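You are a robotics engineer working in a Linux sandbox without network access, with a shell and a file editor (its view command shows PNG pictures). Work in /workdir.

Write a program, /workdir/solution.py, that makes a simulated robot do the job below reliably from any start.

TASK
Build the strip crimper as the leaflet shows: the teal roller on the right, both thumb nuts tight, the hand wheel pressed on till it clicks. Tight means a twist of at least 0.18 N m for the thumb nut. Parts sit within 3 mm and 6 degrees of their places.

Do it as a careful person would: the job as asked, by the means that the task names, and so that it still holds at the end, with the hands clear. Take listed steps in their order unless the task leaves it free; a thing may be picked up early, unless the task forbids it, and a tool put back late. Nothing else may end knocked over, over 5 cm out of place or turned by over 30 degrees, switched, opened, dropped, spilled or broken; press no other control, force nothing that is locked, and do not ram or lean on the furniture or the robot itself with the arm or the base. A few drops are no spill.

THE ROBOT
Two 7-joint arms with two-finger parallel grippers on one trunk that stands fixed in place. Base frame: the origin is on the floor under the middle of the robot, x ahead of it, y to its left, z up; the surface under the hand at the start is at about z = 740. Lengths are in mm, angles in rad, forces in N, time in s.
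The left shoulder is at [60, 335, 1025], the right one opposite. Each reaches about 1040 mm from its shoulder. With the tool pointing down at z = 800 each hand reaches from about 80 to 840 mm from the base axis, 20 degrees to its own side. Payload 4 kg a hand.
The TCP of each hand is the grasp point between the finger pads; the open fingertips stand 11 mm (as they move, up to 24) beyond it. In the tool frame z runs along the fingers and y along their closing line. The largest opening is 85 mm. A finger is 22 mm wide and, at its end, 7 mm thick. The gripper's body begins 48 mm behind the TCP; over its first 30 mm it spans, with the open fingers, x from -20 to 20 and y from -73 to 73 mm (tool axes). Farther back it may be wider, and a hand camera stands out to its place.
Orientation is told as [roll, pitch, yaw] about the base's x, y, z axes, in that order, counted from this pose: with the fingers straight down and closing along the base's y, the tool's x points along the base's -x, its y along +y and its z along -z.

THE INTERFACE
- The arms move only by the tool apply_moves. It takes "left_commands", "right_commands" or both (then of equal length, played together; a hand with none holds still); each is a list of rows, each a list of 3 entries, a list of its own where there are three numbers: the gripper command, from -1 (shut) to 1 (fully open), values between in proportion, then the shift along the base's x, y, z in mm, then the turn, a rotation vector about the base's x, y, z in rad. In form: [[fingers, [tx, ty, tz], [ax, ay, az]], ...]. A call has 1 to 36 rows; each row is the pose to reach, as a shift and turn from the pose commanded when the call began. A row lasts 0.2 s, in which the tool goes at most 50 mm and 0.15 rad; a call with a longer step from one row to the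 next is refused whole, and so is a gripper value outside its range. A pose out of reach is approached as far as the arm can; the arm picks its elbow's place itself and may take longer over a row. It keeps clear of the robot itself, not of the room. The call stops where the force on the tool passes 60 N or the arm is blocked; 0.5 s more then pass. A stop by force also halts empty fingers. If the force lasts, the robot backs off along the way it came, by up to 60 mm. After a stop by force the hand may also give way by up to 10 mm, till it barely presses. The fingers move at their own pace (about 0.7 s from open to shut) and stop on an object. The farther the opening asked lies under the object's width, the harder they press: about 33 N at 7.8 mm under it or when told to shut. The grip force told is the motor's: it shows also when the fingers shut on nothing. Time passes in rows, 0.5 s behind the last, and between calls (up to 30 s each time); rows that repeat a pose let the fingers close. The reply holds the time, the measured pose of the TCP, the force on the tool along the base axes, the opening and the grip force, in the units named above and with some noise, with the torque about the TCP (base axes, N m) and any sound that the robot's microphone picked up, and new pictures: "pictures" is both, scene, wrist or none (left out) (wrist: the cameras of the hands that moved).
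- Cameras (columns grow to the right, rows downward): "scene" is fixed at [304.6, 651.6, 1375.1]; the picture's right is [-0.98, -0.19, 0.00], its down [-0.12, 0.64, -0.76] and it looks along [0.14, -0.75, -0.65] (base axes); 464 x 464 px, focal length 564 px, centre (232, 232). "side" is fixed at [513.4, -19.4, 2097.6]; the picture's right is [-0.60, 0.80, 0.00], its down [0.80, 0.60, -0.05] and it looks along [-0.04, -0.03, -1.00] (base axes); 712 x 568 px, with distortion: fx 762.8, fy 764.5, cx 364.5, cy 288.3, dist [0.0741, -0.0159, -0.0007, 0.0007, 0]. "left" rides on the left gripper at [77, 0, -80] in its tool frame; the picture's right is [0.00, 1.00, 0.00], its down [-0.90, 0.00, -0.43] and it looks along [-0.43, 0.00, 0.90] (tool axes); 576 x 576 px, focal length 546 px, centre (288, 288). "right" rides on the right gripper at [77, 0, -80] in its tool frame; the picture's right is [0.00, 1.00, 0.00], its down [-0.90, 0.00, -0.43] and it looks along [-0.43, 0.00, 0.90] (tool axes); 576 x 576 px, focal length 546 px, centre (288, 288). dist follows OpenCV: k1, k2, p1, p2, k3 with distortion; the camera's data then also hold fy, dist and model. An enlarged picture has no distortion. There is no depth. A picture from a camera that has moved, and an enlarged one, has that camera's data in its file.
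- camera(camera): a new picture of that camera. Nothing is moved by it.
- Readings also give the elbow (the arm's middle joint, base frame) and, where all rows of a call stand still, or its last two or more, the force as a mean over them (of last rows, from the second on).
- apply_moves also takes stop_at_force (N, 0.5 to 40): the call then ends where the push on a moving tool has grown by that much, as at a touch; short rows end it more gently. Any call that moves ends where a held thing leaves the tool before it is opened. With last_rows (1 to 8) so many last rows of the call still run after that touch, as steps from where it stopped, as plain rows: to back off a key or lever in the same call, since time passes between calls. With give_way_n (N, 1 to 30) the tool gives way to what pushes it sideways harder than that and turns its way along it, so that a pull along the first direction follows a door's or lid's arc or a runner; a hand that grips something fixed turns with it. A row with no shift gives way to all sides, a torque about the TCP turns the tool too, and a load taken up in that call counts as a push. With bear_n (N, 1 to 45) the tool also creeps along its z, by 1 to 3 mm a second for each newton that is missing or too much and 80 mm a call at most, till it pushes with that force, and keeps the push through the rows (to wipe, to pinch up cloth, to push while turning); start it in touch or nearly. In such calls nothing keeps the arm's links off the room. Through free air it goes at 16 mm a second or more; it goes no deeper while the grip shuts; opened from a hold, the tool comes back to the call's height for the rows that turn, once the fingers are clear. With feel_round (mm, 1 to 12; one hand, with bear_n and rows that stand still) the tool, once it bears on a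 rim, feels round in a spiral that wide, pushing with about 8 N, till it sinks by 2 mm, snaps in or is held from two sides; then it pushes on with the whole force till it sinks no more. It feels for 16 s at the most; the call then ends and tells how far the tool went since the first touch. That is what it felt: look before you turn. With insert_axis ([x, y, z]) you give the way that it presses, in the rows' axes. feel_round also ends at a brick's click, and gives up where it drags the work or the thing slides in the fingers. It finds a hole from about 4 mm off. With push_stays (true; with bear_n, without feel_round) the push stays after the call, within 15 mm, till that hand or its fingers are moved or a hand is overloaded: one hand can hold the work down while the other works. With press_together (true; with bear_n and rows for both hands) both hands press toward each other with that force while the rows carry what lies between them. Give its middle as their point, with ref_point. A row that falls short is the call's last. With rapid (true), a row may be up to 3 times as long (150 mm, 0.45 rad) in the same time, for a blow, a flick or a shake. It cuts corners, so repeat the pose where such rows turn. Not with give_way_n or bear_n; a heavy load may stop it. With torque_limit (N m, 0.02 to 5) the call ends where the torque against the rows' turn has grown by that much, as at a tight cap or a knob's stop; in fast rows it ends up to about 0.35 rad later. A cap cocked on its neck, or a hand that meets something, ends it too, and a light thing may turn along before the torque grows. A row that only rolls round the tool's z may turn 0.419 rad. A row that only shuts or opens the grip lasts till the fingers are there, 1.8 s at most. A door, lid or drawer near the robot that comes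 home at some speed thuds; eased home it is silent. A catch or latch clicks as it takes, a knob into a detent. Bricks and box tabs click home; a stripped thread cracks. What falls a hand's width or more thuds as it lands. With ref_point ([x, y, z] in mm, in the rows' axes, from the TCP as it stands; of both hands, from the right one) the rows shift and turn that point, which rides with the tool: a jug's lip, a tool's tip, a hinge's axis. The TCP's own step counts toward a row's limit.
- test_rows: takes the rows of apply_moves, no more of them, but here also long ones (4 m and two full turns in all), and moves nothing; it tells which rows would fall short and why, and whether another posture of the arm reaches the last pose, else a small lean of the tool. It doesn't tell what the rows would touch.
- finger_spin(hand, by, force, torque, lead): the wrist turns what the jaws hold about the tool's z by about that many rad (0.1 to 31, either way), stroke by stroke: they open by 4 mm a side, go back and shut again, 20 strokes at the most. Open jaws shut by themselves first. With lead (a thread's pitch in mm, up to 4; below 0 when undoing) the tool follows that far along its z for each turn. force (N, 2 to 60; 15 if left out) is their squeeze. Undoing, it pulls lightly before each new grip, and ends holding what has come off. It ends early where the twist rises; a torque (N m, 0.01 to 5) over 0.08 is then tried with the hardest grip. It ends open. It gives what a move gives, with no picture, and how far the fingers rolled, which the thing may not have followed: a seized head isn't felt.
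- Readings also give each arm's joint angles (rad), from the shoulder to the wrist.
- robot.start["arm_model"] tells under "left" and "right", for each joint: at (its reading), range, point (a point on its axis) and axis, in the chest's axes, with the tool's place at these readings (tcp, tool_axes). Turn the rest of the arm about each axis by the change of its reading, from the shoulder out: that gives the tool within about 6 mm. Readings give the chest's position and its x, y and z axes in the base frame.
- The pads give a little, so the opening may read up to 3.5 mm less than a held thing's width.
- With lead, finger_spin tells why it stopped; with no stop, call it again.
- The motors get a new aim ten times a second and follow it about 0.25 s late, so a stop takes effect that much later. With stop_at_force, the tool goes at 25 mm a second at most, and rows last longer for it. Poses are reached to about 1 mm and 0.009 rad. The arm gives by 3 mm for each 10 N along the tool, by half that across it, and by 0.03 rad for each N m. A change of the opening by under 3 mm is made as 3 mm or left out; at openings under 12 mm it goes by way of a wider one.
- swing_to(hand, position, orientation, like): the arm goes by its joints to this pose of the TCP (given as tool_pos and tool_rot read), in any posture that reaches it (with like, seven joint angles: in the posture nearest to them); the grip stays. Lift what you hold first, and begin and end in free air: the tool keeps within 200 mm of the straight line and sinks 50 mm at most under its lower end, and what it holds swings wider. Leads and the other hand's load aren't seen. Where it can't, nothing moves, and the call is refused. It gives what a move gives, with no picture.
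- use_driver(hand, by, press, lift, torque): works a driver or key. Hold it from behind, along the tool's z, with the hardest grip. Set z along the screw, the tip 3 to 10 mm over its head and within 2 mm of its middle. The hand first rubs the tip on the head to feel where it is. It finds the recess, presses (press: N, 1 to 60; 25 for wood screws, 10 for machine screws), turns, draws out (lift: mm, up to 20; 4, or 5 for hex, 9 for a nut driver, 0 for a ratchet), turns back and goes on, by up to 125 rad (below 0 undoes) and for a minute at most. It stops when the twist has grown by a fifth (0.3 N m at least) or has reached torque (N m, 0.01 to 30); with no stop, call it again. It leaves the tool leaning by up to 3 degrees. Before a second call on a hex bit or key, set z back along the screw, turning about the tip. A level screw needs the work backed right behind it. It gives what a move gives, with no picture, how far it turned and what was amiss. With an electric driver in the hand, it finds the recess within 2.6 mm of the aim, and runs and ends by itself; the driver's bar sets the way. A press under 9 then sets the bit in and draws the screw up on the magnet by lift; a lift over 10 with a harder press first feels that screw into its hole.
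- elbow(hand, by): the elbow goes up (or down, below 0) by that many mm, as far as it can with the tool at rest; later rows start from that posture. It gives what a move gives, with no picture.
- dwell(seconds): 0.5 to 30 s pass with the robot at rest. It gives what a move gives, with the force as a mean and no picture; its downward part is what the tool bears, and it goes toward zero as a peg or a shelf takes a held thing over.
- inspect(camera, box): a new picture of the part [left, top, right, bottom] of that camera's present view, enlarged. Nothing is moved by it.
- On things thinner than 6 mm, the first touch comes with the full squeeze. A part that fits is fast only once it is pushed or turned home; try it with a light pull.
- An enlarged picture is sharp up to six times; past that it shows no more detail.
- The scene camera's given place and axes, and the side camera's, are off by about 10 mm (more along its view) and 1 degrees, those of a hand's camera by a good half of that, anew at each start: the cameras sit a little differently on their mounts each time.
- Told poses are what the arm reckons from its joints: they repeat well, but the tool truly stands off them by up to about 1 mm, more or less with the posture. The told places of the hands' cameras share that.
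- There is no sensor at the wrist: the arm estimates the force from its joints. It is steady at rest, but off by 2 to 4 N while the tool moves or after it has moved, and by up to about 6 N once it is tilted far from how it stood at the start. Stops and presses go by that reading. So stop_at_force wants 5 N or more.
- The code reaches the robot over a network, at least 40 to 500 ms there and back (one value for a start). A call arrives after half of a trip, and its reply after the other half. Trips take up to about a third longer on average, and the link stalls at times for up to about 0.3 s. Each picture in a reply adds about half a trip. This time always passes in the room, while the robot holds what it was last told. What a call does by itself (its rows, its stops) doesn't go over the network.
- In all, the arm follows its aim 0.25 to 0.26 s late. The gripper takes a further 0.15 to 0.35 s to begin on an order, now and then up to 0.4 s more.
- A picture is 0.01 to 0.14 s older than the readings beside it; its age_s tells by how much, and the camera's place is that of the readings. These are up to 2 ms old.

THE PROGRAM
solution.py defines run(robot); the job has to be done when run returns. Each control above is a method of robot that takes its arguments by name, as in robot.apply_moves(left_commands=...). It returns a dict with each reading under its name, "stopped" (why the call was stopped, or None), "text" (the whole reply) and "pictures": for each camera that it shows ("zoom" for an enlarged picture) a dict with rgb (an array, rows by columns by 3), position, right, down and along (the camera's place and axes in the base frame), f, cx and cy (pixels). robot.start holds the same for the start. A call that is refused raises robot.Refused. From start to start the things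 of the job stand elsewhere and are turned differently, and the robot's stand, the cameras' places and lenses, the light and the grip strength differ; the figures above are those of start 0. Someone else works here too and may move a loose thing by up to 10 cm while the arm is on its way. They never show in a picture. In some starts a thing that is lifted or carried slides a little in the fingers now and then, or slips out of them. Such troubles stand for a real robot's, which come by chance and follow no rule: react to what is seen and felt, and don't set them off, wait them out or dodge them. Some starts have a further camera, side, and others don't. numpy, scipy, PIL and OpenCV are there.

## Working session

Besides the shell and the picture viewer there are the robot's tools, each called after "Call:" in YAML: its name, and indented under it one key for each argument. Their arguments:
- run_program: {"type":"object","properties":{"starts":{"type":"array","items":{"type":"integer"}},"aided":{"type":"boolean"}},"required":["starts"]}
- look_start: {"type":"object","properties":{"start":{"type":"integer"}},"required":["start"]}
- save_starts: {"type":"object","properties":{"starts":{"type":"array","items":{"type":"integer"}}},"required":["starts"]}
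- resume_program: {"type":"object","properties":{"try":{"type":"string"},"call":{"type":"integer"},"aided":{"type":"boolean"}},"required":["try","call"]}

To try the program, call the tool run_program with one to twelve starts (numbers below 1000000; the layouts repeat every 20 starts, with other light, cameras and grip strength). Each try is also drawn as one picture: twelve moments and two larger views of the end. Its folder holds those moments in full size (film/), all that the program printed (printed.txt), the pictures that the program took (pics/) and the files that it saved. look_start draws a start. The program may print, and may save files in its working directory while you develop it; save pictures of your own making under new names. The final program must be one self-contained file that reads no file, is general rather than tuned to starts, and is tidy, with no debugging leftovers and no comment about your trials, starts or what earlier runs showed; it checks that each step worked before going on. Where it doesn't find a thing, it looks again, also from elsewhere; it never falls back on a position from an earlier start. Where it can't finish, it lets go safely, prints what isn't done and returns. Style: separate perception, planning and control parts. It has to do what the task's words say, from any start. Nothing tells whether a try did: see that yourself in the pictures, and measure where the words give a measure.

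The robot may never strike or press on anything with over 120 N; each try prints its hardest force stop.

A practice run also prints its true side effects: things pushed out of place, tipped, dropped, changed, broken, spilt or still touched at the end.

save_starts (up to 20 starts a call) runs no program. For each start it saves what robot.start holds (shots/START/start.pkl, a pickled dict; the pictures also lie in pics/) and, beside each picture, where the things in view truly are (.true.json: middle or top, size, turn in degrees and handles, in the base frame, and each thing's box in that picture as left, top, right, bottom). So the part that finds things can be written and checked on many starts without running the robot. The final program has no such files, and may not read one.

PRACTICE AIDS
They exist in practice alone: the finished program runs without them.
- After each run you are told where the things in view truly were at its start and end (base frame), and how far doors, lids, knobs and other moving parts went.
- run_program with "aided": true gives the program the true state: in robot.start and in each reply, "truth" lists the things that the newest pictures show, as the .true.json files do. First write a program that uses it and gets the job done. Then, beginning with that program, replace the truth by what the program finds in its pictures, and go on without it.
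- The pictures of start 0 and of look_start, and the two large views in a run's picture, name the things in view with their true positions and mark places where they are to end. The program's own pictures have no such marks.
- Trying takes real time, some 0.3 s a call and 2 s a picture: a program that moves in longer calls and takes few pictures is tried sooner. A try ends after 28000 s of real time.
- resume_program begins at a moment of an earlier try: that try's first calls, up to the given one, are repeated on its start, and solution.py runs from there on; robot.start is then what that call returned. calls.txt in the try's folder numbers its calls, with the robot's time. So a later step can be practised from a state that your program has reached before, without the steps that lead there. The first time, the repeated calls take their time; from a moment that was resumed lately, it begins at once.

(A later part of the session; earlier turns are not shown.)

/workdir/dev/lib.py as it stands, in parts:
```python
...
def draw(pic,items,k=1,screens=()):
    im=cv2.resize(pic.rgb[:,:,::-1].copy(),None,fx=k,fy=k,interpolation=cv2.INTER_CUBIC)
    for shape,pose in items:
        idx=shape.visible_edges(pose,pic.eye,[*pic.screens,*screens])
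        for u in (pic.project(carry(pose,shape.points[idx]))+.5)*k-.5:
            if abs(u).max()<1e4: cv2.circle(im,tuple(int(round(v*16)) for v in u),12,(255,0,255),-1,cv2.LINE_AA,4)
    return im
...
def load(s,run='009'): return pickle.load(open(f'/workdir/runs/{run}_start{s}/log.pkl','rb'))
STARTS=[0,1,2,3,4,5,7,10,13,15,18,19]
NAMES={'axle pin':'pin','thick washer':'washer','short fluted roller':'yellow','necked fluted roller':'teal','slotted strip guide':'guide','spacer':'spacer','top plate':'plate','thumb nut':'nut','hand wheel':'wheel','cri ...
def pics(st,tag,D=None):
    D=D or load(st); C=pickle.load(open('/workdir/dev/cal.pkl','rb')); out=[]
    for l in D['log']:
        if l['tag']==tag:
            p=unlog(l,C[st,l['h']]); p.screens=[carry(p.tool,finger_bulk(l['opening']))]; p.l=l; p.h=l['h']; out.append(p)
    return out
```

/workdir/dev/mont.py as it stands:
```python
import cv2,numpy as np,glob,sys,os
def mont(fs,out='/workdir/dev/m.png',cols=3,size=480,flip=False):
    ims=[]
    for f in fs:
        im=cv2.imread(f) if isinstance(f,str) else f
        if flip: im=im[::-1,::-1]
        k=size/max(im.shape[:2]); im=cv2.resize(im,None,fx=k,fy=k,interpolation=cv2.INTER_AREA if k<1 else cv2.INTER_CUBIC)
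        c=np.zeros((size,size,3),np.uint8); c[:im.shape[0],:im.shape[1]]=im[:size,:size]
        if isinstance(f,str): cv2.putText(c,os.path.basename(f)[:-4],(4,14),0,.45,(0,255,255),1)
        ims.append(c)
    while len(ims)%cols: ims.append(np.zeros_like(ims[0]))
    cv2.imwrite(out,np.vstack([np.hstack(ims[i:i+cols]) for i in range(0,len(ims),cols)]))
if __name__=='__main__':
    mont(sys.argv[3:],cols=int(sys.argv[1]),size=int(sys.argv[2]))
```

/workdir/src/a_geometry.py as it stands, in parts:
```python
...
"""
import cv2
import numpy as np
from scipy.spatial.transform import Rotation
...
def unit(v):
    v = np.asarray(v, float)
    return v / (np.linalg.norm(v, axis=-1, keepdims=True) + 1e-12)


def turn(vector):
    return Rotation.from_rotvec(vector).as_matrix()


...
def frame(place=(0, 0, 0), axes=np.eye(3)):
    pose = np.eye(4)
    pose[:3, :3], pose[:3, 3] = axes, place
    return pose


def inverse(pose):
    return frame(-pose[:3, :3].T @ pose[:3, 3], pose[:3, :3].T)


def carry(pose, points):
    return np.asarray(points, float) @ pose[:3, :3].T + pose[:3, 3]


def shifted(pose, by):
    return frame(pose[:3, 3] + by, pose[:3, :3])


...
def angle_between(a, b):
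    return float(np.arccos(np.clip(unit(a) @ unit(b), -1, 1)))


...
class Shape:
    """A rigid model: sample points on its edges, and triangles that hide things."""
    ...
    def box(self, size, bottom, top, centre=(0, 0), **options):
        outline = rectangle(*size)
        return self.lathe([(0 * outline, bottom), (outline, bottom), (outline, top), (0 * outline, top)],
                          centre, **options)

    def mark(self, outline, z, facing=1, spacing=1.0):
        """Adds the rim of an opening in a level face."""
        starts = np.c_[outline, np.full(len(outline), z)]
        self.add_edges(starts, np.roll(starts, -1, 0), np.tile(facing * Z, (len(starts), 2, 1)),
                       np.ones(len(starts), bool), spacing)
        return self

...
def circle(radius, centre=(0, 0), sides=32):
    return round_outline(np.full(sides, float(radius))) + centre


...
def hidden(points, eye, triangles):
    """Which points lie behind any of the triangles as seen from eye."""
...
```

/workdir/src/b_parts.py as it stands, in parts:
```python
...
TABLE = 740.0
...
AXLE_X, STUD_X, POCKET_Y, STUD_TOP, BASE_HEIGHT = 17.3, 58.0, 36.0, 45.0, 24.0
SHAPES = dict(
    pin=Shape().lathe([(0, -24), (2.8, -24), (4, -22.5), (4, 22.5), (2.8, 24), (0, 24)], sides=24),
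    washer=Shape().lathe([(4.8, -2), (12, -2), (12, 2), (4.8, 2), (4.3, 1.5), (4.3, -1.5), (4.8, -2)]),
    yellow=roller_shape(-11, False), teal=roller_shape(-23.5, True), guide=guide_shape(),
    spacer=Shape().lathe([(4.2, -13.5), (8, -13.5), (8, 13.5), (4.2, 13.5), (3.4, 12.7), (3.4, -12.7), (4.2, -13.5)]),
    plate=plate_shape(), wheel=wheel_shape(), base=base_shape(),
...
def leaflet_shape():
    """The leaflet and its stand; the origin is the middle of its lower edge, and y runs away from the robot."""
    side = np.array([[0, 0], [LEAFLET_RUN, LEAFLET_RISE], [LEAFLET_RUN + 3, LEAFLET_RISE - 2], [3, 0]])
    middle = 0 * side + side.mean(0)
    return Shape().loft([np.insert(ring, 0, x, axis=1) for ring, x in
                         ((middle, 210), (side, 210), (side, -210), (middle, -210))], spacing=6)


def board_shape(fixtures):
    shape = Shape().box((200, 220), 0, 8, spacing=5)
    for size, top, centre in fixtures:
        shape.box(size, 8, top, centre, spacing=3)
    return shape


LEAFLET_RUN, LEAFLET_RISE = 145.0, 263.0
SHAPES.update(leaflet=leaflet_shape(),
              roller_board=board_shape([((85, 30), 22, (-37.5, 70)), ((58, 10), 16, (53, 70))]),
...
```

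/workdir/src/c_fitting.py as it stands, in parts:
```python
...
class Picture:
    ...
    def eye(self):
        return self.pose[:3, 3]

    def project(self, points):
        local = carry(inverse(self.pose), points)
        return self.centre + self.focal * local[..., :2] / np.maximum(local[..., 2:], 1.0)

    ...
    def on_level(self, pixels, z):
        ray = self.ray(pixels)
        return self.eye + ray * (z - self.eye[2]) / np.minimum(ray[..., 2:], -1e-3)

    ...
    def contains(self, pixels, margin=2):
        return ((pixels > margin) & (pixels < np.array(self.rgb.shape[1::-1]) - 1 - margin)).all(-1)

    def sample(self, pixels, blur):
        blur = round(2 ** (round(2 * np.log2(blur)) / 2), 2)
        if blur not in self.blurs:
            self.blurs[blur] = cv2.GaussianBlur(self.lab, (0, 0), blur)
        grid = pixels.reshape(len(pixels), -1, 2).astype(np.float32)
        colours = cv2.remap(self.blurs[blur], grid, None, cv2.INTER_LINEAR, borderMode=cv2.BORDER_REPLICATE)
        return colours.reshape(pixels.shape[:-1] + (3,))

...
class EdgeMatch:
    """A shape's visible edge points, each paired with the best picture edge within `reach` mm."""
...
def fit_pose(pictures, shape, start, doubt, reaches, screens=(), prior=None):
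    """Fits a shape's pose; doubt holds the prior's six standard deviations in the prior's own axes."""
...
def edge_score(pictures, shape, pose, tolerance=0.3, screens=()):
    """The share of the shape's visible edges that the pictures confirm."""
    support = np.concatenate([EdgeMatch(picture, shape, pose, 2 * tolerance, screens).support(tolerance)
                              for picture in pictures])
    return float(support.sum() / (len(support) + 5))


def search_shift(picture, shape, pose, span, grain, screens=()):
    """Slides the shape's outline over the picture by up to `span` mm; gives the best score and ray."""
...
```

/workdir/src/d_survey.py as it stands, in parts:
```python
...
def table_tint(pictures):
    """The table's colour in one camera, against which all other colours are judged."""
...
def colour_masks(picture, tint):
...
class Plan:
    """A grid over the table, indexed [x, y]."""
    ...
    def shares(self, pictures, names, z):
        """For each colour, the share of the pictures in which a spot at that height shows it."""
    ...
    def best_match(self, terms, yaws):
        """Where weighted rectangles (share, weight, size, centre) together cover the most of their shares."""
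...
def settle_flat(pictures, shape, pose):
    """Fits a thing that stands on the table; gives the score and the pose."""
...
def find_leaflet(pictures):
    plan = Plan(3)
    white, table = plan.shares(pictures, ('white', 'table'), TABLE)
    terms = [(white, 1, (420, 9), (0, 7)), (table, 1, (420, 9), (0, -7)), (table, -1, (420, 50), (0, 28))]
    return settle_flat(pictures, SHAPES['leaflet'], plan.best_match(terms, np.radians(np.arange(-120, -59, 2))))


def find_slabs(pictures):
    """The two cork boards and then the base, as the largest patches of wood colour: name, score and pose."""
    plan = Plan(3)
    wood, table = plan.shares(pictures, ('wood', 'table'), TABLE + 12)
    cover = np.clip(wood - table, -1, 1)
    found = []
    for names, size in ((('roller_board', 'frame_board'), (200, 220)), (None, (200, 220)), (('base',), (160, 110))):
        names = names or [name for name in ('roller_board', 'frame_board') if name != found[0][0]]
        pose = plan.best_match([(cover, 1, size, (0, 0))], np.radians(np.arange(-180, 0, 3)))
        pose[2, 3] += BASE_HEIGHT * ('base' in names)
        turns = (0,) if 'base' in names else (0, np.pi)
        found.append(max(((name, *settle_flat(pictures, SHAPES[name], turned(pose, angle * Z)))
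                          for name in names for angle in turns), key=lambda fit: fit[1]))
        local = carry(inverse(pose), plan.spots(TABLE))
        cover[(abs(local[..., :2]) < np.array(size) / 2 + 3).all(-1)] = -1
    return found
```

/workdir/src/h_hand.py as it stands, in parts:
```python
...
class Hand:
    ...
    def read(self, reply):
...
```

View /workdir/dev/m.png

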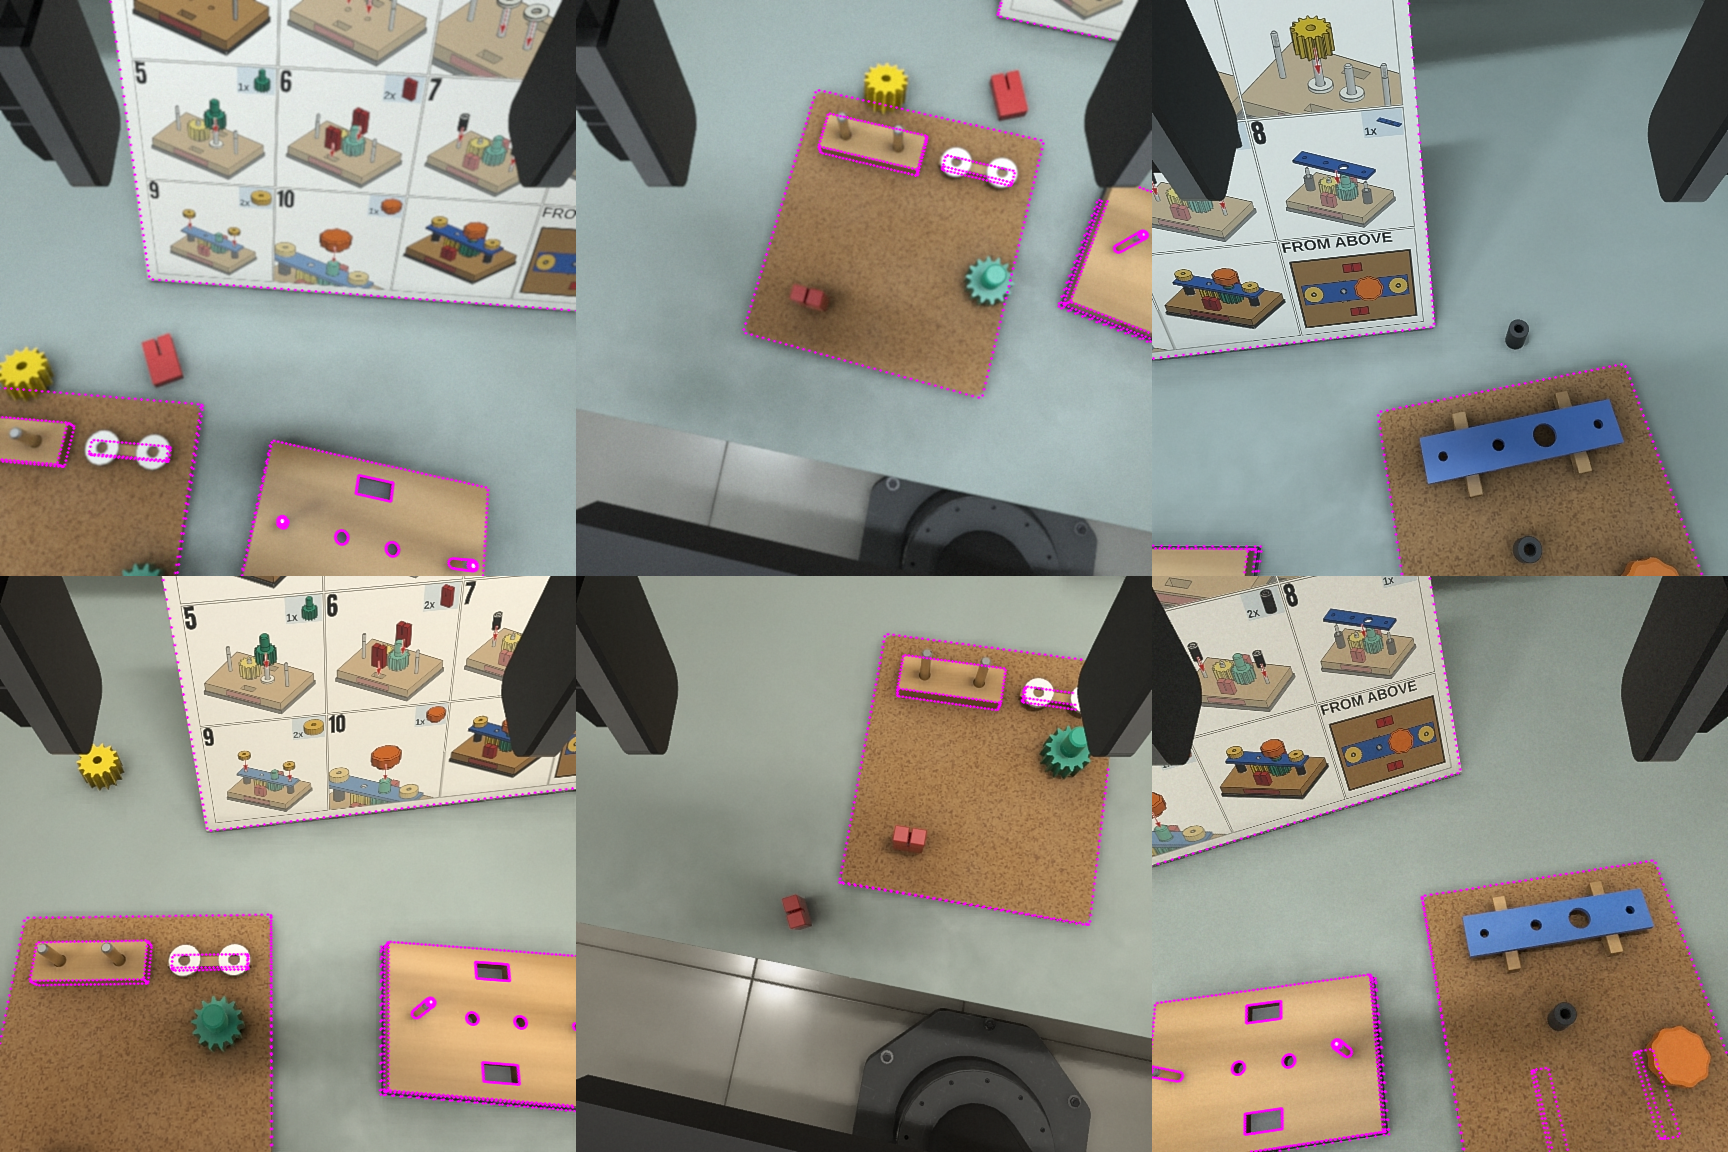

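```bash
cd /workdir; python - <<'E'
p='/workdir/src/d_survey.py'
s=open(p).read()
s=s[:s.index('def find_slabs')]+'''def find_slabs(pictures):
    """The two cork boards and the base, as the largest patches of wood colour: a score and a pose by name."""
    plan = Plan(4)
    wood, table = plan.shares(pictures, ('wood', 'table'), TABLE + 12)
    cover = np.clip(wood - table, -1, 1)
    poses = []
    for size in ((200, 220), (200, 220), (160, 110)):
        poses.append(plan.best_match([(cover, 1, size, (0, 0))], np.radians(np.arange(-178, 0, 4))))
        local = carry(inverse(poses[-1]), plan.spots(TABLE))
        cover[(abs(local[..., :2]) < np.array(size) / 2 + 3).all(-1)] = -1
    frames, rollers = sorted((settle_flat(pictures, SHAPES['roller board'], pose) for pose in poses[:2]),
                             key=lambda fit: fit[0])
    return {'roller board': rollers, 'frame board': settle_flat(pictures, SHAPES['frame board'], frames[1]),
            'base': settle_flat(pictures, SHAPES['base'], shifted(poses[2], BASE_HEIGHT * Z))}
'''
s=s.replace("    plan = Plan(3)\n    white, table","    plan = Plan(4)\n    white, table").replace("np.arange(-120, -59, 2)","np.arange(-120, -59, 2.5)")
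open(p,'w').write(s)
p='/workdir/src/b_parts.py'
s=open(p).read()
s=s[:s.index("SHAPES.update(leaflet")]+'''SHAPES.update({'leaflet': leaflet_shape(),
               'roller board': board_shape([((85, 30), 22, (-37.5, 70)), ((58, 10), 16, (53, 70))]),
               'frame board': board_shape([((10, 56), 20, (-38, 65)), ((10, 56), 20, (38, 65))])})


@dataclass
class Kind:
    """A kind of part. Its origin is its middle, and z points up when it is built in."""
    name: str
    colour: str
    areas: tuple
    height: float
    period: float = 0.0
    reversible: bool = True

    @property
    def shape(self):
        return SHAPES[self.name]


KINDS = {kind.name: kind for kind in (
    Kind('pin', 'steel', (120, 400), 48),
    Kind('washer', 'white', (350, 480), 4),
    Kind('yellow', 'golden', (850, 1400), 22, 2 * np.pi / 14),
    Kind('teal', 'teal', (900, 1550), 47, 2 * np.pi / 14, False),
    Kind('guide', 'red', (290, 1050), 38, np.pi, False),
    Kind('spacer', 'black', (200, 480), 27),
    Kind('plate', 'blue', (3200, 4700), 5, 2 * np.pi),
    Kind('nut', 'golden', (300, 600), 13, 0.0, False),
    Kind('wheel', 'orange', (750, 1350), 22, 2 * np.pi / 9, False))}
'''
open(p,'w').write(s)
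p='/workdir/src/a_geometry.py'
s=open(p).read()
s=s.replace("import cv2\n","from dataclasses import dataclass\n\nimport cv2\n")
open(p,'w').write(s)
E
cat > src/e_finding.py <<'E'
# =============================================================================
# Perception: finding and measuring the parts
# =============================================================================

def patches(picture, kind):
    """Patches of a kind's colour: where each would stand, and how well its size and surroundings suit."""
    mask = picture.masks[kind.colour].astype(np.uint8)
    brush = cv2.getStructuringElement(cv2.MORPH_ELLIPSE, (3, 3))
    mask = cv2.morphologyEx(cv2.morphologyEx(mask, cv2.MORPH_OPEN, brush), cv2.MORPH_CLOSE, brush, iterations=2)
    ground = picture.masks['table'] | picture.masks['wood']
    for contour in cv2.findContours(mask, cv2.RETR_EXTERNAL, cv2.CHAIN_APPROX_SIMPLE)[0]:
        hull = cv2.convexHull(contour)
        moments = cv2.moments(hull)
        if moments['m00'] < 20:
            continue
        middle = np.array([moments['m10'], moments['m01']]) / moments['m00']
        spot = picture.on_level(middle, TABLE + 5 + min(kind.height, 36) / 2)
        scale = picture.scale(spot)
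        area = (moments['m00'] + cv2.arcLength(hull, True) / 2) / scale ** 2
        misfit = max(0, np.log(kind.areas[0] / area), np.log(area / kind.areas[1]))
        ring = middle + circle(0.6 * np.ptp(hull[:, 0], axis=0).max() + 6 * scale)
        column, row = ring[picture.contains(ring)].round().astype(int).T
        surround = ground[row, column].sum() / (picture.masks['free'][row, column].sum() + 1)
        if misfit < 1.0 and surround > 0.35:
            yield spot, np.exp(-(misfit / 0.45) ** 2) * surround


def sightings(pictures, kind):
    """Places where a part of that kind may be, the likeliest first."""
    seen = [patch for picture in pictures for patch in patches(picture, kind)]
    places = []
    while seen:
        spots, weights = (np.array(column) for column in zip(*seen))
        near = np.linalg.norm(spots[:, None] - spots, axis=2) < max(14, 0.4 * kind.areas[0] ** 0.5)
        group = near[(near @ weights).argmax()]
        spot = np.average(spots[group], 0, weights[group])
        chances = sum(picture.shows(spot) for picture in pictures)
        places.append((weights[group].sum() / (max(chances, group.sum()) + 0.5), spot))
        seen = [patch for patch, taken in zip(seen, group) if not taken]
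    return [(merit, spot) for merit, spot in sorted(places, key=lambda place: -place[0]) if merit > 0.1]


def postures(kind, tilts):
    """Orientations in which to try a kind, for the given tilts (in degrees) from upright."""
    size = np.linalg.norm(kind.shape.points, axis=1).max()
    step = np.clip(5.0 / size, 0.07, 0.4)
    for tilt in np.radians(tilts):
        if tilt > np.pi / 2 and kind.reversible:
            continue
        count = max(1, round(2 * np.pi * abs(np.sin(tilt)) / step))
        if kind.period < np.pi:
            spins = [0] if not kind.period else np.arange(3 if count == 1 else 2) * kind.period / (3 if count == 1 else 2)
        elif count == 1:
            spins = np.arange(0, kind.period, step)
        else:
            spins, count = np.arange(0, kind.period, np.pi / 2), round(2 * np.pi / step)
        for azimuth in np.arange(count) * 2 * np.pi / count:
            for spin in spins:
                yield turn(azimuth * Z) @ turn(tilt * Y) @ turn(spin * Z)


def crossing(eyes, rays):
    """The point nearest to all the rays, and by how much they miss it."""
    across = [np.eye(3) - np.outer(ray, ray) for ray in unit(rays)]
    point = np.linalg.solve(sum(across) + 1e-9 * np.eye(3), sum(a @ eye for a, eye in zip(across, eyes)))
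    return point, max(np.linalg.norm(a @ (point - eye)) for a, eye in zip(across, eyes))


def evidence(pictures, kind, pose, screens):
    """The share of the edges that are confirmed, and a merit that also rises with their length."""
    support = np.concatenate([EdgeMatch(picture, kind.shape, pose, 0.7, screens).support(0.35) for picture in pictures])
    return support.sum() / (len(support) + 5), (support - 0.35).sum()


def loose_doubt(kind, place, tilt):
    return [place, place, place, tilt, tilt, tilt if kind.period else 1e-4]


def best_fits(pictures, kind, spot, orientations, screens):
    """Fits the kind round a spot, beginning from the orientations that match the pictures best."""
    first, tries = pictures[0], []
    for axes in orientations:
        tries.append((*search_shift(first, kind.shape, frame(spot, axes), 16, 1.0, screens), axes))
    ranked = []
    for score, ray, axes in sorted(tries, key=lambda entry: -entry[0])[:24]:
        place = first.eye + ray * (spot[2] - first.eye[2]) / ray[2]
        others = [search_shift(picture, kind.shape, frame(place, axes), 14, 1.0, screens) for picture in pictures[1:]]
        place, miss = crossing([picture.eye for picture in pictures], [ray, *(other[1] for other in others)])
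        ranked.append((score + sum(other[0] for other in others) - 0.05 * miss, frame(place, axes)))
    fits = []
    for _, pose in sorted(ranked, key=lambda entry: -entry[0])[:6]:
        pose = fit_pose(pictures, kind.shape, pose, loose_doubt(kind, 4, 0.2), [2.5, 1.8, 1.2, 0.7, 0.4], screens)
        fits.append((*evidence(pictures, kind, pose, screens), pose))
    return fits


def measure_part(pictures, kind, spot, screens=()):
    """The pose of a part near that spot, from two close pictures, and the share of its edges confirmed."""
    fits = []
    for tilts in ((0, 180), (90,), (18, 42), (65, 138, 162)):
        fits += best_fits(pictures, kind, spot, postures(kind, tilts), screens)
        share, _, pose = max(fits, key=lambda fit: fit[1])
        if share > 0.6:
            break
    return share, pose
E
python - <<'E'
p='/workdir/src/c_fitting.py'
s=open(p).read()
s=s.replace('''    def sample(self, pixels, blur):''','''    def shows(self, point):
        return bool(self.contains(self.project(point), 15)
                    and not any(hidden(point[None], self.eye, triangles)[0] for triangles in self.screens))

    def sample(self, pixels, blur):''')
open(p,'w').write(s)
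E
cd dev; cat > t3.py <<'E'
from lib import *
import time
OUT={}
for st in STARTS:
    D=load(st); P=pics(st,'survey',D); t0=time.time()
    tint={h:table_tint([p for p in P if p.h==h]) for h in('left','right')}
    for p in P: p.masks=colour_masks(p,tint[p.h])
    sc,L=find_leaflet(P)
    for p in P:
        p.screens.append(carry(L,SHAPES['leaflet'].triangles)); p.masks=colour_masks(p,tint[p.h])
    F=find_slabs(P)
    print(st,round(sc,2),[(n,round(v[0],2),v[1][:2,3].round().tolist()) for n,v in F.items()],round(time.time()-t0))
    OUT[st]=dict(tint=tint,leaflet=L,**{n:v[1] for n,v in F.items()})
    for n,k in KINDS.items():
        T=[np.array(t['centre']) for t in D['truth'] if NAMES.get(t['name'])==n]
        S=sightings(P,k)
        print('  ',n,' '.join('%.2f:%s'%(m,(lambda d:'%d'%d if d<25 else 'X%s'%s[:2].astype(int).tolist())(min(np.linalg.norm((s-t)[:2]) for t in T))) for m,s in S[:4]),end=';')
    print()
pickle.dump(OUT,open('layout.pkl','wb'))
E
python t3.py
```

```text
0 0.73 [('roller board', 0.67, [440.0, 234.0]), ('frame board', 0.53, [450.0, -281.0]), ('base', 0.87, [445.0, 3.0])] 9
   pin 0.86:X[445, -266] 0.83:X[595, -300] 0.78:X[479, -3] 0.70:X[507, 194];   washer 0.71:1 0.69:2 0.30:X[645, -238] 0.21:X[673, -224];   yellow 0.85:2 0.25:X[297, -350] 0.12:X[303, -180];   teal 0.78:1;   guide 0.86:8 0.78:0;   spacer 0.83:2 0.76:2 0.55:X[1001, 215] 0.48:X[379, -43];   plate 0.81:7;   nut 0.78:1 0.41:2;   wheel 0.56:2;
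1 0.89 [('roller board', 0.72, [401.0, 280.0]), ('frame board', 0.53, [401.0, -230.0]), ('base', 0.87, [386.0, 16.0])] 8
   pin 0.86:X[601, -263] 0.83:X[396, -214] 0.73:X[354, 35] 0.69:X[414, -2];   washer 0.85:2 0.84:3;   yellow 0.86:0 0.38:X[244, -86] 0.36:X[235, -157];   teal 0.78:1;   guide 0.83:0 0.74:2;   spacer 0.86:1 0.83:2 0.70:X[416, -2] 0.54:X[355, 36];   plate 0.80:8 0.21:X[469, -257];   nut 0.83:1 0.83:1;   wheel 0.70:0;
2 0.77 [('roller board', 0.63, [432.0, 130.0]), ('frame board', 0.54, [451.0, -381.0]), ('base', 0.84, [435.0, -127.0])] 8
   pin 0.86:X[446, -367] 0.85:X[467, -113] 0.77:X[378, -505] 0.74:X[400, -139];   washer 0.81:3 0.75:2 0.16:X[243, 313] 0.14:X[242, 279];   yellow 0.66:1 0.56:X[380, -376] 0.20:X[273, -219];   teal 0.78:0;   guide 0.78:1 0.54:1;   spacer 0.86:3 0.77:0 0.55:X[1020, -399] 0.49:X[401, -141];   plate 0.82:5;   nut 0.73:5 0.52:1 0.20:X[449, 216];   wheel 0.78:1;
3 0.91 [('roller board', 0.69, [423.0, 200.0]), ('frame board', 0.55, [452.0, -319.0]), ('base', 0.88, [487.0, -64.0])] 8
   pin 0.83:X[446, -304] 0.83:X[521, -66] 0.79:X[450, -60] 0.73:X[324, -324];   washer 0.88:3 0.74:3 0.12:X[245, 289] 0.11:X[246, -29];   yellow 0.73:2 0.30:X[291, -368] 0.25:X[296, -151];   teal 0.81:0;   guide 0.83:0 0.54:2;   spacer 0.70:3 0.56:2 0.52:X[426, -102] 0.38:X[435, -1];   plate 0.80:4;   nut 0.78:0 0.57:1 0.24:X[405, 268];   wheel 0.79:4;
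4 0.78 [('roller board', 0.7, [461.0, 279.0]), ('frame board', 0.53, [448.0, -230.0]), ('base', 0.88, [475.0, 15.0])] 9
   pin 0.87:X[444, -215] 0.86:X[612, -236] 0.75:X[509, 12] 0.72:X[535, 259];   washer 0.86:3 0.85:2 0.16:X[244, 305];   yellow 0.83:2 0.19:X[292, -208];   teal 0.68:1;   guide 0.75:1 0.69:4;   spacer 0.86:4 0.72:1 0.62:X[1004, -251] 0.54:X[413, -30];   plate 0.80:3;   nut 0.80:4 0.55:1;   wheel 0.52:0;
5 0.84 [('roller board', 0.67, [384.0, 140.0]), ('frame board', 0.51, [397.0, -380.0]), ('base', 0.87, [389.0, -125.0])] 9
   pin 0.76:X[356, -139] 0.75:X[292, -382] 0.72:X[393, -365] 0.70:X[457, 72];   washer 0.88:1 0.87:1;   yellow 0.82:0 0.25:X[253, -243] 0.22:X[235, -295];   teal 0.81:0;   guide 0.88:0 0.77:1;   spacer 0.74:2 0.56:2 0.47:X[965, -460] 0.39:X[351, -52];   plate 0.83:4;   nut 0.78:1 0.55:1;   wheel 0.69:3;
7 0.73 [('roller board', 0.73, [549.0, 230.0]), ('frame board', 0.57, [551.0, -282.0]), ('base', 0.72, [569.0, -19.0])] 8
   pin 0.83:X[397, 97] 0.81:X[548, -267] 0.76:X[533, -33] 0.74:X[617, 157];   washer 0.87:6 0.87:5 0.17:X[393, -239];   yellow 0.80:1 0.17:X[429, -322] 0.12:X[390, -237];   teal 0.76:0;   guide 0.83:1 0.80:3;   spacer 0.83:0 0.75:6 0.27:X[757, -262] 0.17:X[529, 56];   plate 0.79:9;   nut 0.81:2 0.36:X[659, 219] 0.28:0;   wheel 0.78:3;
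10 0.84 [('roller board', 0.75, [485.0, 164.0]), ('frame board', 0.58, [503.0, -327.0]), ('base', 0.9, [511.0, -99.0])] 8
   pin 0.85:X[500, -311] 0.81:X[474, -95] 0.76:X[545, -101] 0.74:X[554, 130];   washer 0.88:5 0.87:5 0.13:X[296, -45];   yellow 0.82:3 0.23:X[388, -250] 0.15:X[338, -364];   teal 0.89:1;   guide 0.78:1 0.55:6;   spacer 0.83:2 0.57:4 0.46:X[459, -36] 0.32:X[451, -142];   plate 0.61:5 0.19:X[574, -362];   nut 0.81:1 0.48:0 0.16:X[737, 226];   wheel 0.76:1;
13 0.89 [('roller board', 0.77, [500.0, 175.0]), ('frame board', 0.58, [499.0, -329.0]), ('base', 0.9, [481.0, -45.0])] 8
   pin 0.86:X[495, -314] 0.83:X[514, -52] 0.78:X[565, 99] 0.76:X[566, 137];   washer 0.88:4 0.88:4 0.23:X[431, -322] 0.11:X[293, -41];   yellow 0.86:1 0.42:X[429, -324];   teal 0.87:2;   guide 0.83:3 0.74:2;   spacer 0.78:2 0.61:2 0.38:X[431, -13] 0.28:X[447, -39];   plate 0.78:4;   nut 0.81:4 0.50:1 0.12:X[460, 357];   wheel 0.76:0;
15 0.73 [('roller board', 0.63, [463.0, 180.0]), ('frame board', 0.55, [450.0, -330.0]), ('base', 0.65, [470.0, -56.0])] 9
   pin 0.86:X[445, -315] 0.85:X[496, -77] 0.83:X[403, -479] 0.79:X[537, 161];   washer 0.86:2 0.75:1 0.17:X[244, 415];   yellow 0.86:0 0.24:X[294, -306] 0.22:X[319, -245];   teal 0.87:1;   guide 0.75:0 0.69:4;   spacer 0.83:1 0.82:1 0.78:X[440, -33] 0.67:X[497, -77];   plate 0.81:4;   nut 0.78:0 0.53:0 0.18:X[437, 230];   wheel 0.78:0;
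18 0.65 [('roller board', 0.68, [443.0, 228.0]), ('frame board', 0.47, [452.0, -274.0]), ('base', 0.54, [456.0, -15.0])] 8
   pin 0.79:X[489, -4] 0.78:X[295, -3] 0.74:X[421, -27] 0.72:X[447, -259];   washer 0.87:2 0.86:2 0.21:X[297, -164];   yellow 0.83:3 0.13:X[297, -166];   teal 0.61:0;   guide 0.78:1 0.78:1;   spacer 0.83:3 0.78:0 0.69:X[490, -4] 0.67:X[422, -24];   plate 0.80:9 0.15:X[520, -241];   nut 0.81:2 0.55:3 0.39:X[642, 243];   wheel 0.80:5;
19 0.88 [('roller board', 0.7, [407.0, 293.0]), ('frame board', 0.56, [399.0, -229.0]), ('base', 0.9, [386.0, 6.0])] 8
   pin 0.83:X[395, -213] 0.83:X[236, -120] 0.71:X[422, 0] 0.69:X[477, 259];   washer 0.84:3 0.79:3 0.16:X[262, -165];   yellow 0.77:1 0.16:X[259, -167] 0.15:X[257, -289];   teal 0.56:2;   guide 0.78:0 0.74:3;   spacer 0.83:1 0.73:0 0.57:X[961, 224] 0.42:X[369, -75];   plate 0.78:7 0.21:X[468, -258];   nut 0.39:1 0.39:1 0.20:X[335, 277];   wheel 0.70:3;
```

```bash
cd /workdir/dev; cat > t4.py <<'E'
from lib import *
import time
LAY=pickle.load(open('layout.pkl','rb'))
rng=np.random.default_rng(0); ims=[]
for st in [int(a) for a in sys.argv[1:]]:
    D=load(st); P=pics(st,'part',D); groups={}
    for p in P: groups.setdefault((p.h,tuple(p.l['t']['centre'])),[]).append(p)
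    scr=[carry(LAY[st][n],SHAPES[n].triangles) for n in('roller board','frame board')]
    out=[]
    for g in groups.values():
        t=g[0].l['t']; n=NAMES[t['name']]
        if n=='base' or len(g)<2: continue
        k=KINDS[n]; t0=time.time()
        sh,Q=measure_part(g,k,np.array(t['centre'])+rng.uniform(-5,5,3),scr)
        tilt=np.degrees(angle_between(Q[:3,2],Z)); d=Q[:3,3]-t['centre']
        bad=np.linalg.norm(d)>3 or abs(tilt-t['tilt'])>4
        out.append('%s%s %.2f %s t%.1f/%d %.0fs'%('!!'*int(bad),n,sh,d.round(1).tolist(),tilt,t['tilt'],time.time()-t0))
        if bad or sh<.5: ims+=[draw(p,[(k.shape,Q)],screens=scr) for p in g]
    print(st,' | '.join(out),flush=True)
if ims: mont(ims[:24],out='m%s.png'%('' if sys.argv[1]=='0' else '2'),cols=6,size=320,flip=True)
E
python t4.py 0 1 2 3 4 5 > o1.txt & python t4.py 7 10 13 15 18 19 > o2.txt; wait; cat o1.txt o2.txt
```

```text
0 teal 0.58 [-1.1, -0.1, 0.4] t0.1/0 5s | washer 0.64 [-1.4, 0.1, -0.4] t2.2/0 0s | guide 0.56 [-1.4, -0.4, 0.0] t86.8/90 3s | pin 0.69 [-1.5, -0.2, -0.0] t0.2/0 0s | yellow 0.66 [-1.7, -0.4, -0.1] t18.6/18 1s | guide 0.50 [-0.8, -0.4, -0.7] t0.5/0 4s | spacer 0.60 [-0.7, -0.1, 0.6] t0.6/0 0s | plate 0.80 [-0.5, -0.1, 0.3] t0.6/0 1s | spacer 0.62 [-0.5, -0.4, -0.1] t0.3/0 0s | wheel 0.68 [-0.3, -0.5, -0.3] t0.7/0 1s
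1 guide 0.57 [0.5, 0.2, -0.6] t0.6/0 3s | washer 0.78 [0.4, 0.0, -0.1] t0.9/0 0s | teal 0.79 [0.7, 0.0, 0.2] t0.0/0 1s | pin 0.88 [0.5, 0.1, -0.2] t0.0/0 0s | guide 0.60 [0.9, 0.1, -1.1] t1.2/0 1s | yellow 0.82 [0.4, 0.3, -0.3] t0.0/0 0s | nut 0.76 [1.3, -0.3, 0.3] t0.4/0 0s | spacer 0.71 [1.1, -0.1, 0.2] t0.2/0 0s | plate 0.78 [1.0, -0.1, 0.0] t0.9/0 1s | spacer 0.68 [1.0, -0.0, 0.6] t0.5/0 0s | wheel 0.87 [0.9, -0.1, -0.4] t0.2/0 1s
2 !!washer 0.66 [-0.5, -1.7, -0.4] t5.0/0 0s | teal 0.72 [-0.7, -0.6, -0.1] t0.1/0 1s | guide 0.66 [-0.1, -0.5, -1.5] t1.2/0 1s | pin 0.81 [-1.1, -0.9, -0.8] t0.5/0 0s | guide 0.54 [0.0, -1.1, -0.9] t0.8/0 3s | yellow 0.76 [-1.2, -1.0, 0.1] t0.1/0 0s | spacer 0.73 [0.6, -1.0, 1.0] t0.6/0 0s | nut 0.71 [0.5, -1.2, 1.1] t0.0/0 0s | plate 0.87 [0.4, -0.9, 1.4] t0.7/0 1s | spacer 0.80 [0.3, -1.8, 1.1] t0.3/0 0s
7 spacer 0.84 [-0.4, -0.4, 0.3] t0.1/0 0s | guide 0.64 [-0.4, -0.7, -0.5] t0.3/0 1s | washer 0.76 [-0.3, 0.2, -1.0] t0.1/0 0s | teal 0.81 [-0.6, 0.0, 0.0] t0.0/0 1s | yellow 0.77 [-0.1, 0.2, -1.1] t16.2/16 0s | pin 0.80 [-0.6, 0.1, -0.5] t0.2/0 0s | guide 0.58 [-0.0, 0.0, -1.0] t1.3/0 3s | nut 0.77 [0.6, -2.0, 0.1] t0.3/0 0s | spacer 0.82 [0.6, -1.9, 0.2] t0.2/0 0s | plate 0.93 [0.4, -1.9, 0.7] t0.7/0 1s | nut 0.78 [0.6, -1.6, 0.5] t39.1/39 1s | wheel 0.89 [0.5, -1.8, 0.1] t0.4/0 1s
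10 washer 0.82 [0.4, 0.3, 0.0] t0.3/0 0s | teal 0.78 [0.6, 0.7, 0.1] t0.1/0 1s | pin 0.87 [0.0, 0.6, -0.0] t0.3/0 0s | guide 0.56 [1.0, 1.0, -0.6] t1.4/0 3s | yellow 0.84 [-0.2, 0.8, 0.3] t0.1/0 0s | guide 0.61 [0.3, 0.8, -0.3] t0.3/0 1s | spacer 0.70 [0.3, 0.6, 0.8] t0.4/0 0s | nut 0.57 [-0.1, 0.8, 0.6] t49.3/49 2s | spacer 0.80 [0.8, 0.6, 0.5] t0.3/0 0s | plate 0.85 [-0.4, 0.5, 1.1] t0.7/0 1s | wheel 0.91 [0.2, 0.7, 0.4] t0.3/0 1s
13 washer 0.85 [-1.4, 0.4, 0.1] t1.5/0 0s | teal 0.80 [-0.8, 0.9, 0.3] t0.1/0 1s | guide 0.70 [-0.5, 0.6, -0.7] t88.2/90 1s | pin 0.90 [-1.0, 1.4, 0.3] t0.3/0 0s | guide 0.62 [-0.1, 0.5, -0.8] t0.9/0 1s | yellow 0.83 [-0.7, 0.3, -0.0] t0.1/0 0s | nut 0.81 [-0.7, 1.2, -0.1] t39.4/40 1s | spacer 0.75 [-1.4, 1.4, 1.0] t0.2/0 0s | nut 0.83 [-1.0, 1.0, -0.2] t0.5/0 0s | plate 0.88 [-1.3, 1.3, 0.1] t0.7/0 1s | spacer 0.74 [-2.0, 1.3, 0.7] t0.5/0 0s | wheel 0.87 [-1.1, 1.3, -0.3] t0.3/0 1s
15 teal 0.77 [-2.3, -0.5, 0.2] t0.5/0 1s | washer 0.76 [-1.4, -0.3, -1.0] t1.3/0 0s | pin 0.73 [-2.2, -0.4, -0.1] t1.3/0 0s | guide 0.56 [-0.4, -0.4, -1.2] t0.8/0 3s | yellow 0.71 [-2.3, -0.5, -0.3] t0.3/0 0s | guide 0.63 [-1.2, -1.3, -0.7] t90.4/90 1s | spacer 0.77 [-0.3, -0.4, 0.6] t0.3/0 0s | plate 0.86 [-0.5, -0.3, 0.6] t0.9/0 1s | spacer 0.76 [-0.4, -1.1, 0.4] t0.3/0 0s
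18 spacer 0.69 [-0.5, 0.6, -0.8] t0.4/0 0s | washer 0.75 [-0.5, 0.1, -1.2] t0.4/0 0s | teal 0.76 [-0.6, 0.2, -0.6] t0.5/0 1s | pin 0.76 [-0.4, 0.4, -0.8] t0.4/0 0s | yellow 0.77 [-0.9, 0.1, -1.4] t0.3/0 0s | guide 0.49 [0.1, -0.2, -1.3] t0.4/0 3s | guide 0.63 [0.4, 0.0, -2.0] t0.2/0 1s | spacer 0.67 [1.6, -0.2, 0.8] t0.5/0 0s | plate 0.80 [1.8, -0.9, 1.2] t0.7/0 1s | wheel 0.59 [2.1, -0.5, -0.1] t0.4/0 3s
19 teal 0.81 [-0.5, 1.5, 0.4] t0.0/0 1s | washer 0.72 [-0.6, 0.9, -0.5] t1.4/0 0s | yellow 0.80 [-0.8, 0.7, -0.4] t0.1/0 0s | pin 0.82 [-0.6, 0.8, -0.3] t0.2/0 0s | guide 0.59 [0.2, 0.7, -0.5] t0.8/0 3s | guide 0.56 [0.4, 0.7, -0.8] t1.4/0 2s | spacer 0.73 [-0.9, 1.3, 0.7] t0.2/0 0s | plate 0.81 [-0.7, 1.3, 0.2] t1.0/0 1s | wheel 0.90 [-0.8, 1.4, 0.1] t0.2/0 1sTraceback (most recent call last):
  File "/workdir/dev/t4.py", line 11, in <module>
    t=g[0].l['t']; n=NAMES[t['name']]
                     ~~~~~^^^^^^^^^^^
KeyError: 'crimper leaflet'
```

```bash
cd /workdir/dev; sed -i "s/n=NAMES\[t\['name'\]\]/n=NAMES.get(t['name'],'base')/" t4.py; cat > t5.py <<'E'
from lib import *
ims=[]
for st,n in((13,'guide'),(19,'guide'),(13,'plate')):
    D=load(st); P=pics(st,'part',D); groups={}
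    for p in P:
        if NAMES.get(p.l['t']['name'])==n: groups.setdefault((p.h,tuple(p.l['t']['centre'])),[]).append(p)
    for g in list(groups.values())[:2 if st==13 else 1]:
        t=g[0].l['t']; k=KINDS[n]
        sh,Q=measure_part(g,k,np.array(t['centre'],float))
        for p in g:
            im=draw(p,[(k.shape,Q)],2)
            ims.append(im[276:876,276:876] if n=='guide' else im[176:976,176:976])
mont(ims,cols=4,size=480,flip=True)
E
python t5.py
```

```text
(no output)
```

View /workdir/dev/m.png

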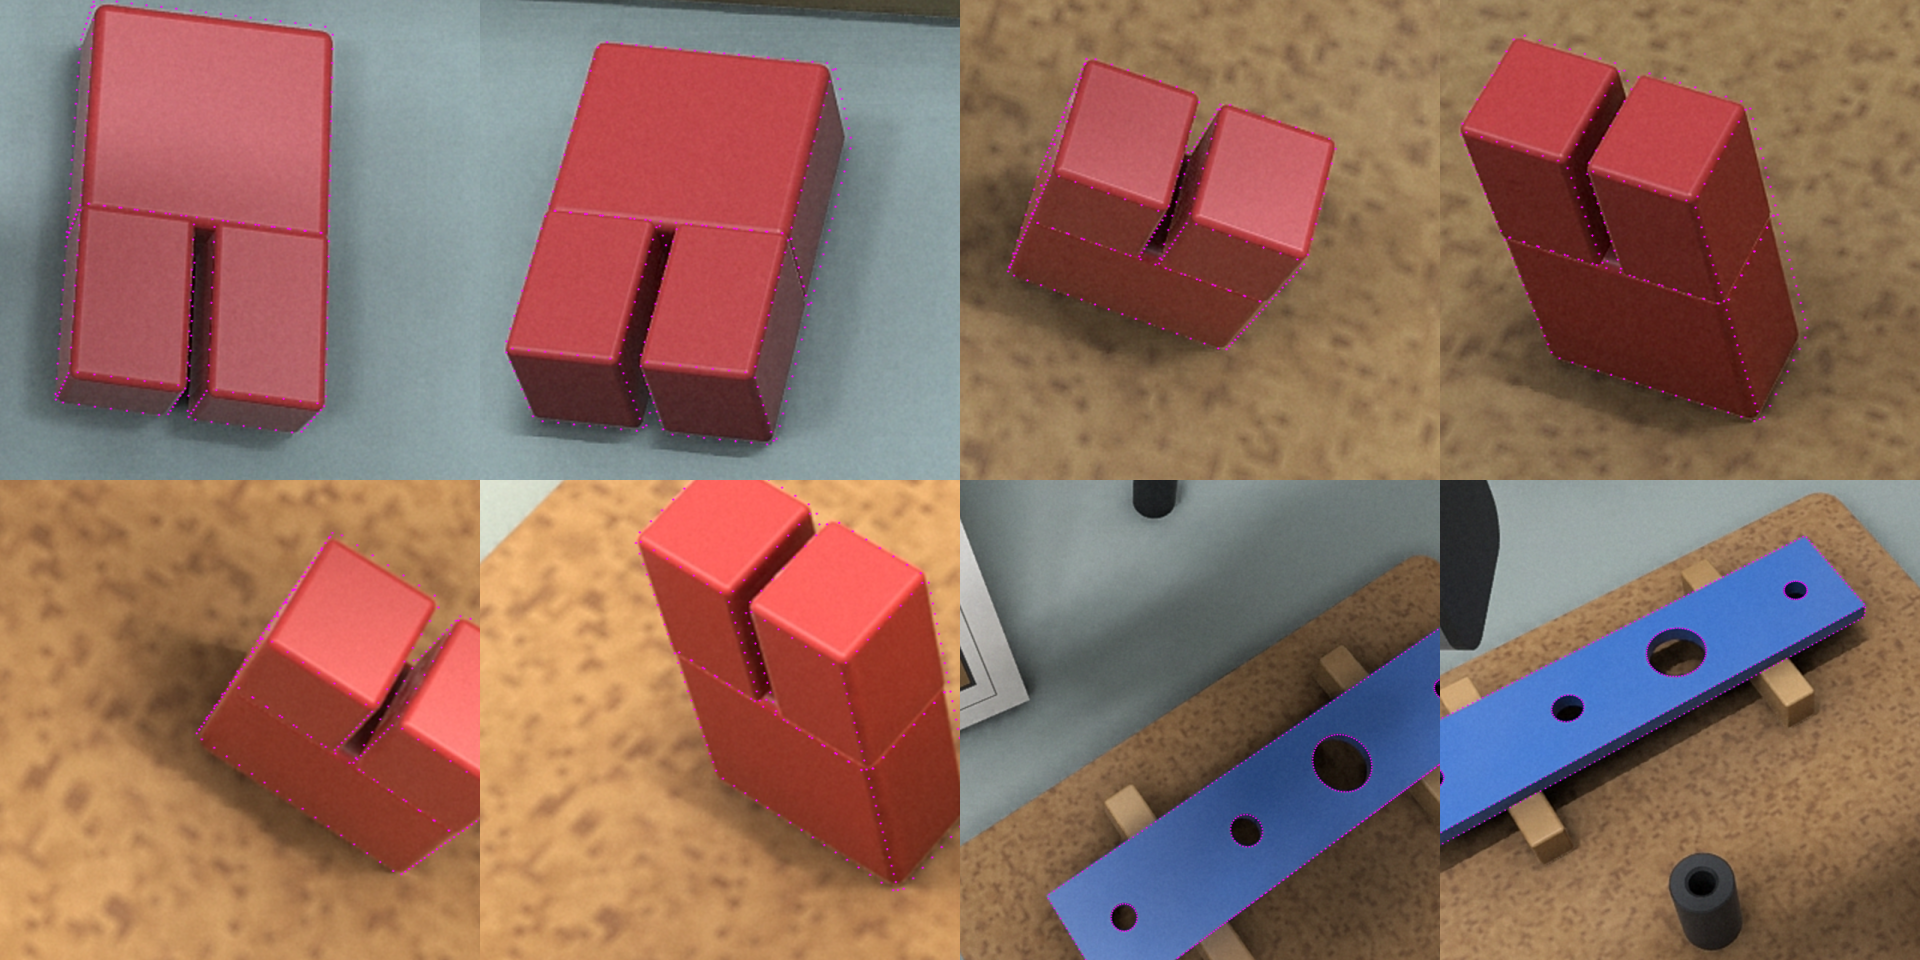

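```bash
cd /workdir/dev; cat > t5.py <<'E'
from lib import *
def G(n,sts):
    out=[]
    for st in sts:
        D=load(st); groups={}
        for p in pics(st,'part',D):
            if NAMES.get(p.l['t']['name'])==n: groups.setdefault((p.h,tuple(p.l['t']['centre'])),[]).append(p)
        for g in groups.values():
            if len(g)==2: out.append([g,measure_part(g,KINDS[n],np.array(g[0].l['t']['centre'],float))[1]])
    return out
def guide(a,b,c,slot,hs):
    w=12-a; return Shape().box((2*w,12-2*b),-19+c,hs).box((w-slot,12-2*b),hs,19-c,((w+slot)/2,0)).box((w-slot,12-2*b),hs,19-c,(-(w+slot)/2,0))
def plate(a,b,h,d):
    s=Shape().box((144-2*a,32-2*b),-h,2.5)
    for x,r in((-58,3.45),(-17.3,4.45),(17.3,8.5),(58,3.45)): s.mark(circle(r+d,(x,0)),2.5)
    return s
n=sys.argv[1]; mk,x={'guide':(guide,[.25,.25,.25,1.2,2.5]),'plate':(plate,[0,0,2.5,0])}[n]
data=G(n,(1,10,13,19)); x=np.array(x,float)
def score(x,keep=False):
    s=mk(*x); v=[];T=[]
    for d in data:
        Q=fit_pose(d[0],s,d[1],[2,2,2,.1,.1,.1],[.8,.5,.4]); v.append(edge_score(d[0],s,Q,.2)); T.append(np.degrees(angle_between(Q[:3,2],Z)))
        if keep: d[1]=Q
    if keep: print(x,np.mean(v).round(3),np.round(T,1),flush=True)
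    return np.mean(v)
best=score(x,True)
for step in(.15,.15,.07):
    for i in range(len(x)):
        for s in(step,-step):
            y=x.copy(); y[i]+=s*(2 if i==4 else 1); v=score(y)
            if v>best: best,x=v,y; break
    best=score(x,True)
E
python t5.py guide > o1.txt & python t5.py plate > o2.txt; wait; cat o1.txt o2.txt
```

```text
[0.25 0.25 0.25 1.2  2.5 ] 0.542 [ 0.4  0.2  0.6  0.4 88.3  0.3  0.4  0.5]
[0.25 0.1  0.4  1.35 2.2 ] 0.571 [ 0.3  0.3  0.5  0.9 88.9  0.2  0.3  0.7]
[0.25 0.1  0.4  1.35 2.2 ] 0.575 [ 0.5  0.3  0.5  0.9 88.9  0.1  0.2  0.7]
[0.32 0.1  0.33 1.28 2.06] 0.583 [ 0.5  0.2  0.6  0.9 89.3  0.1  0.2  0.8]
[0.  0.  2.5 0. ] 0.824 [0.9 0.7 0.7 1. ]
[-0.15 -0.15  2.5  -0.15] 0.867 [0.2 0.1 0.2 0.3]
[-0.15 -0.15  2.5  -0.15] 0.868 [0.2 0.1 0.2 0.3]
[-0.15 -0.08  2.57 -0.08] 0.872 [0.5 0.3 0.4 0.6]
```

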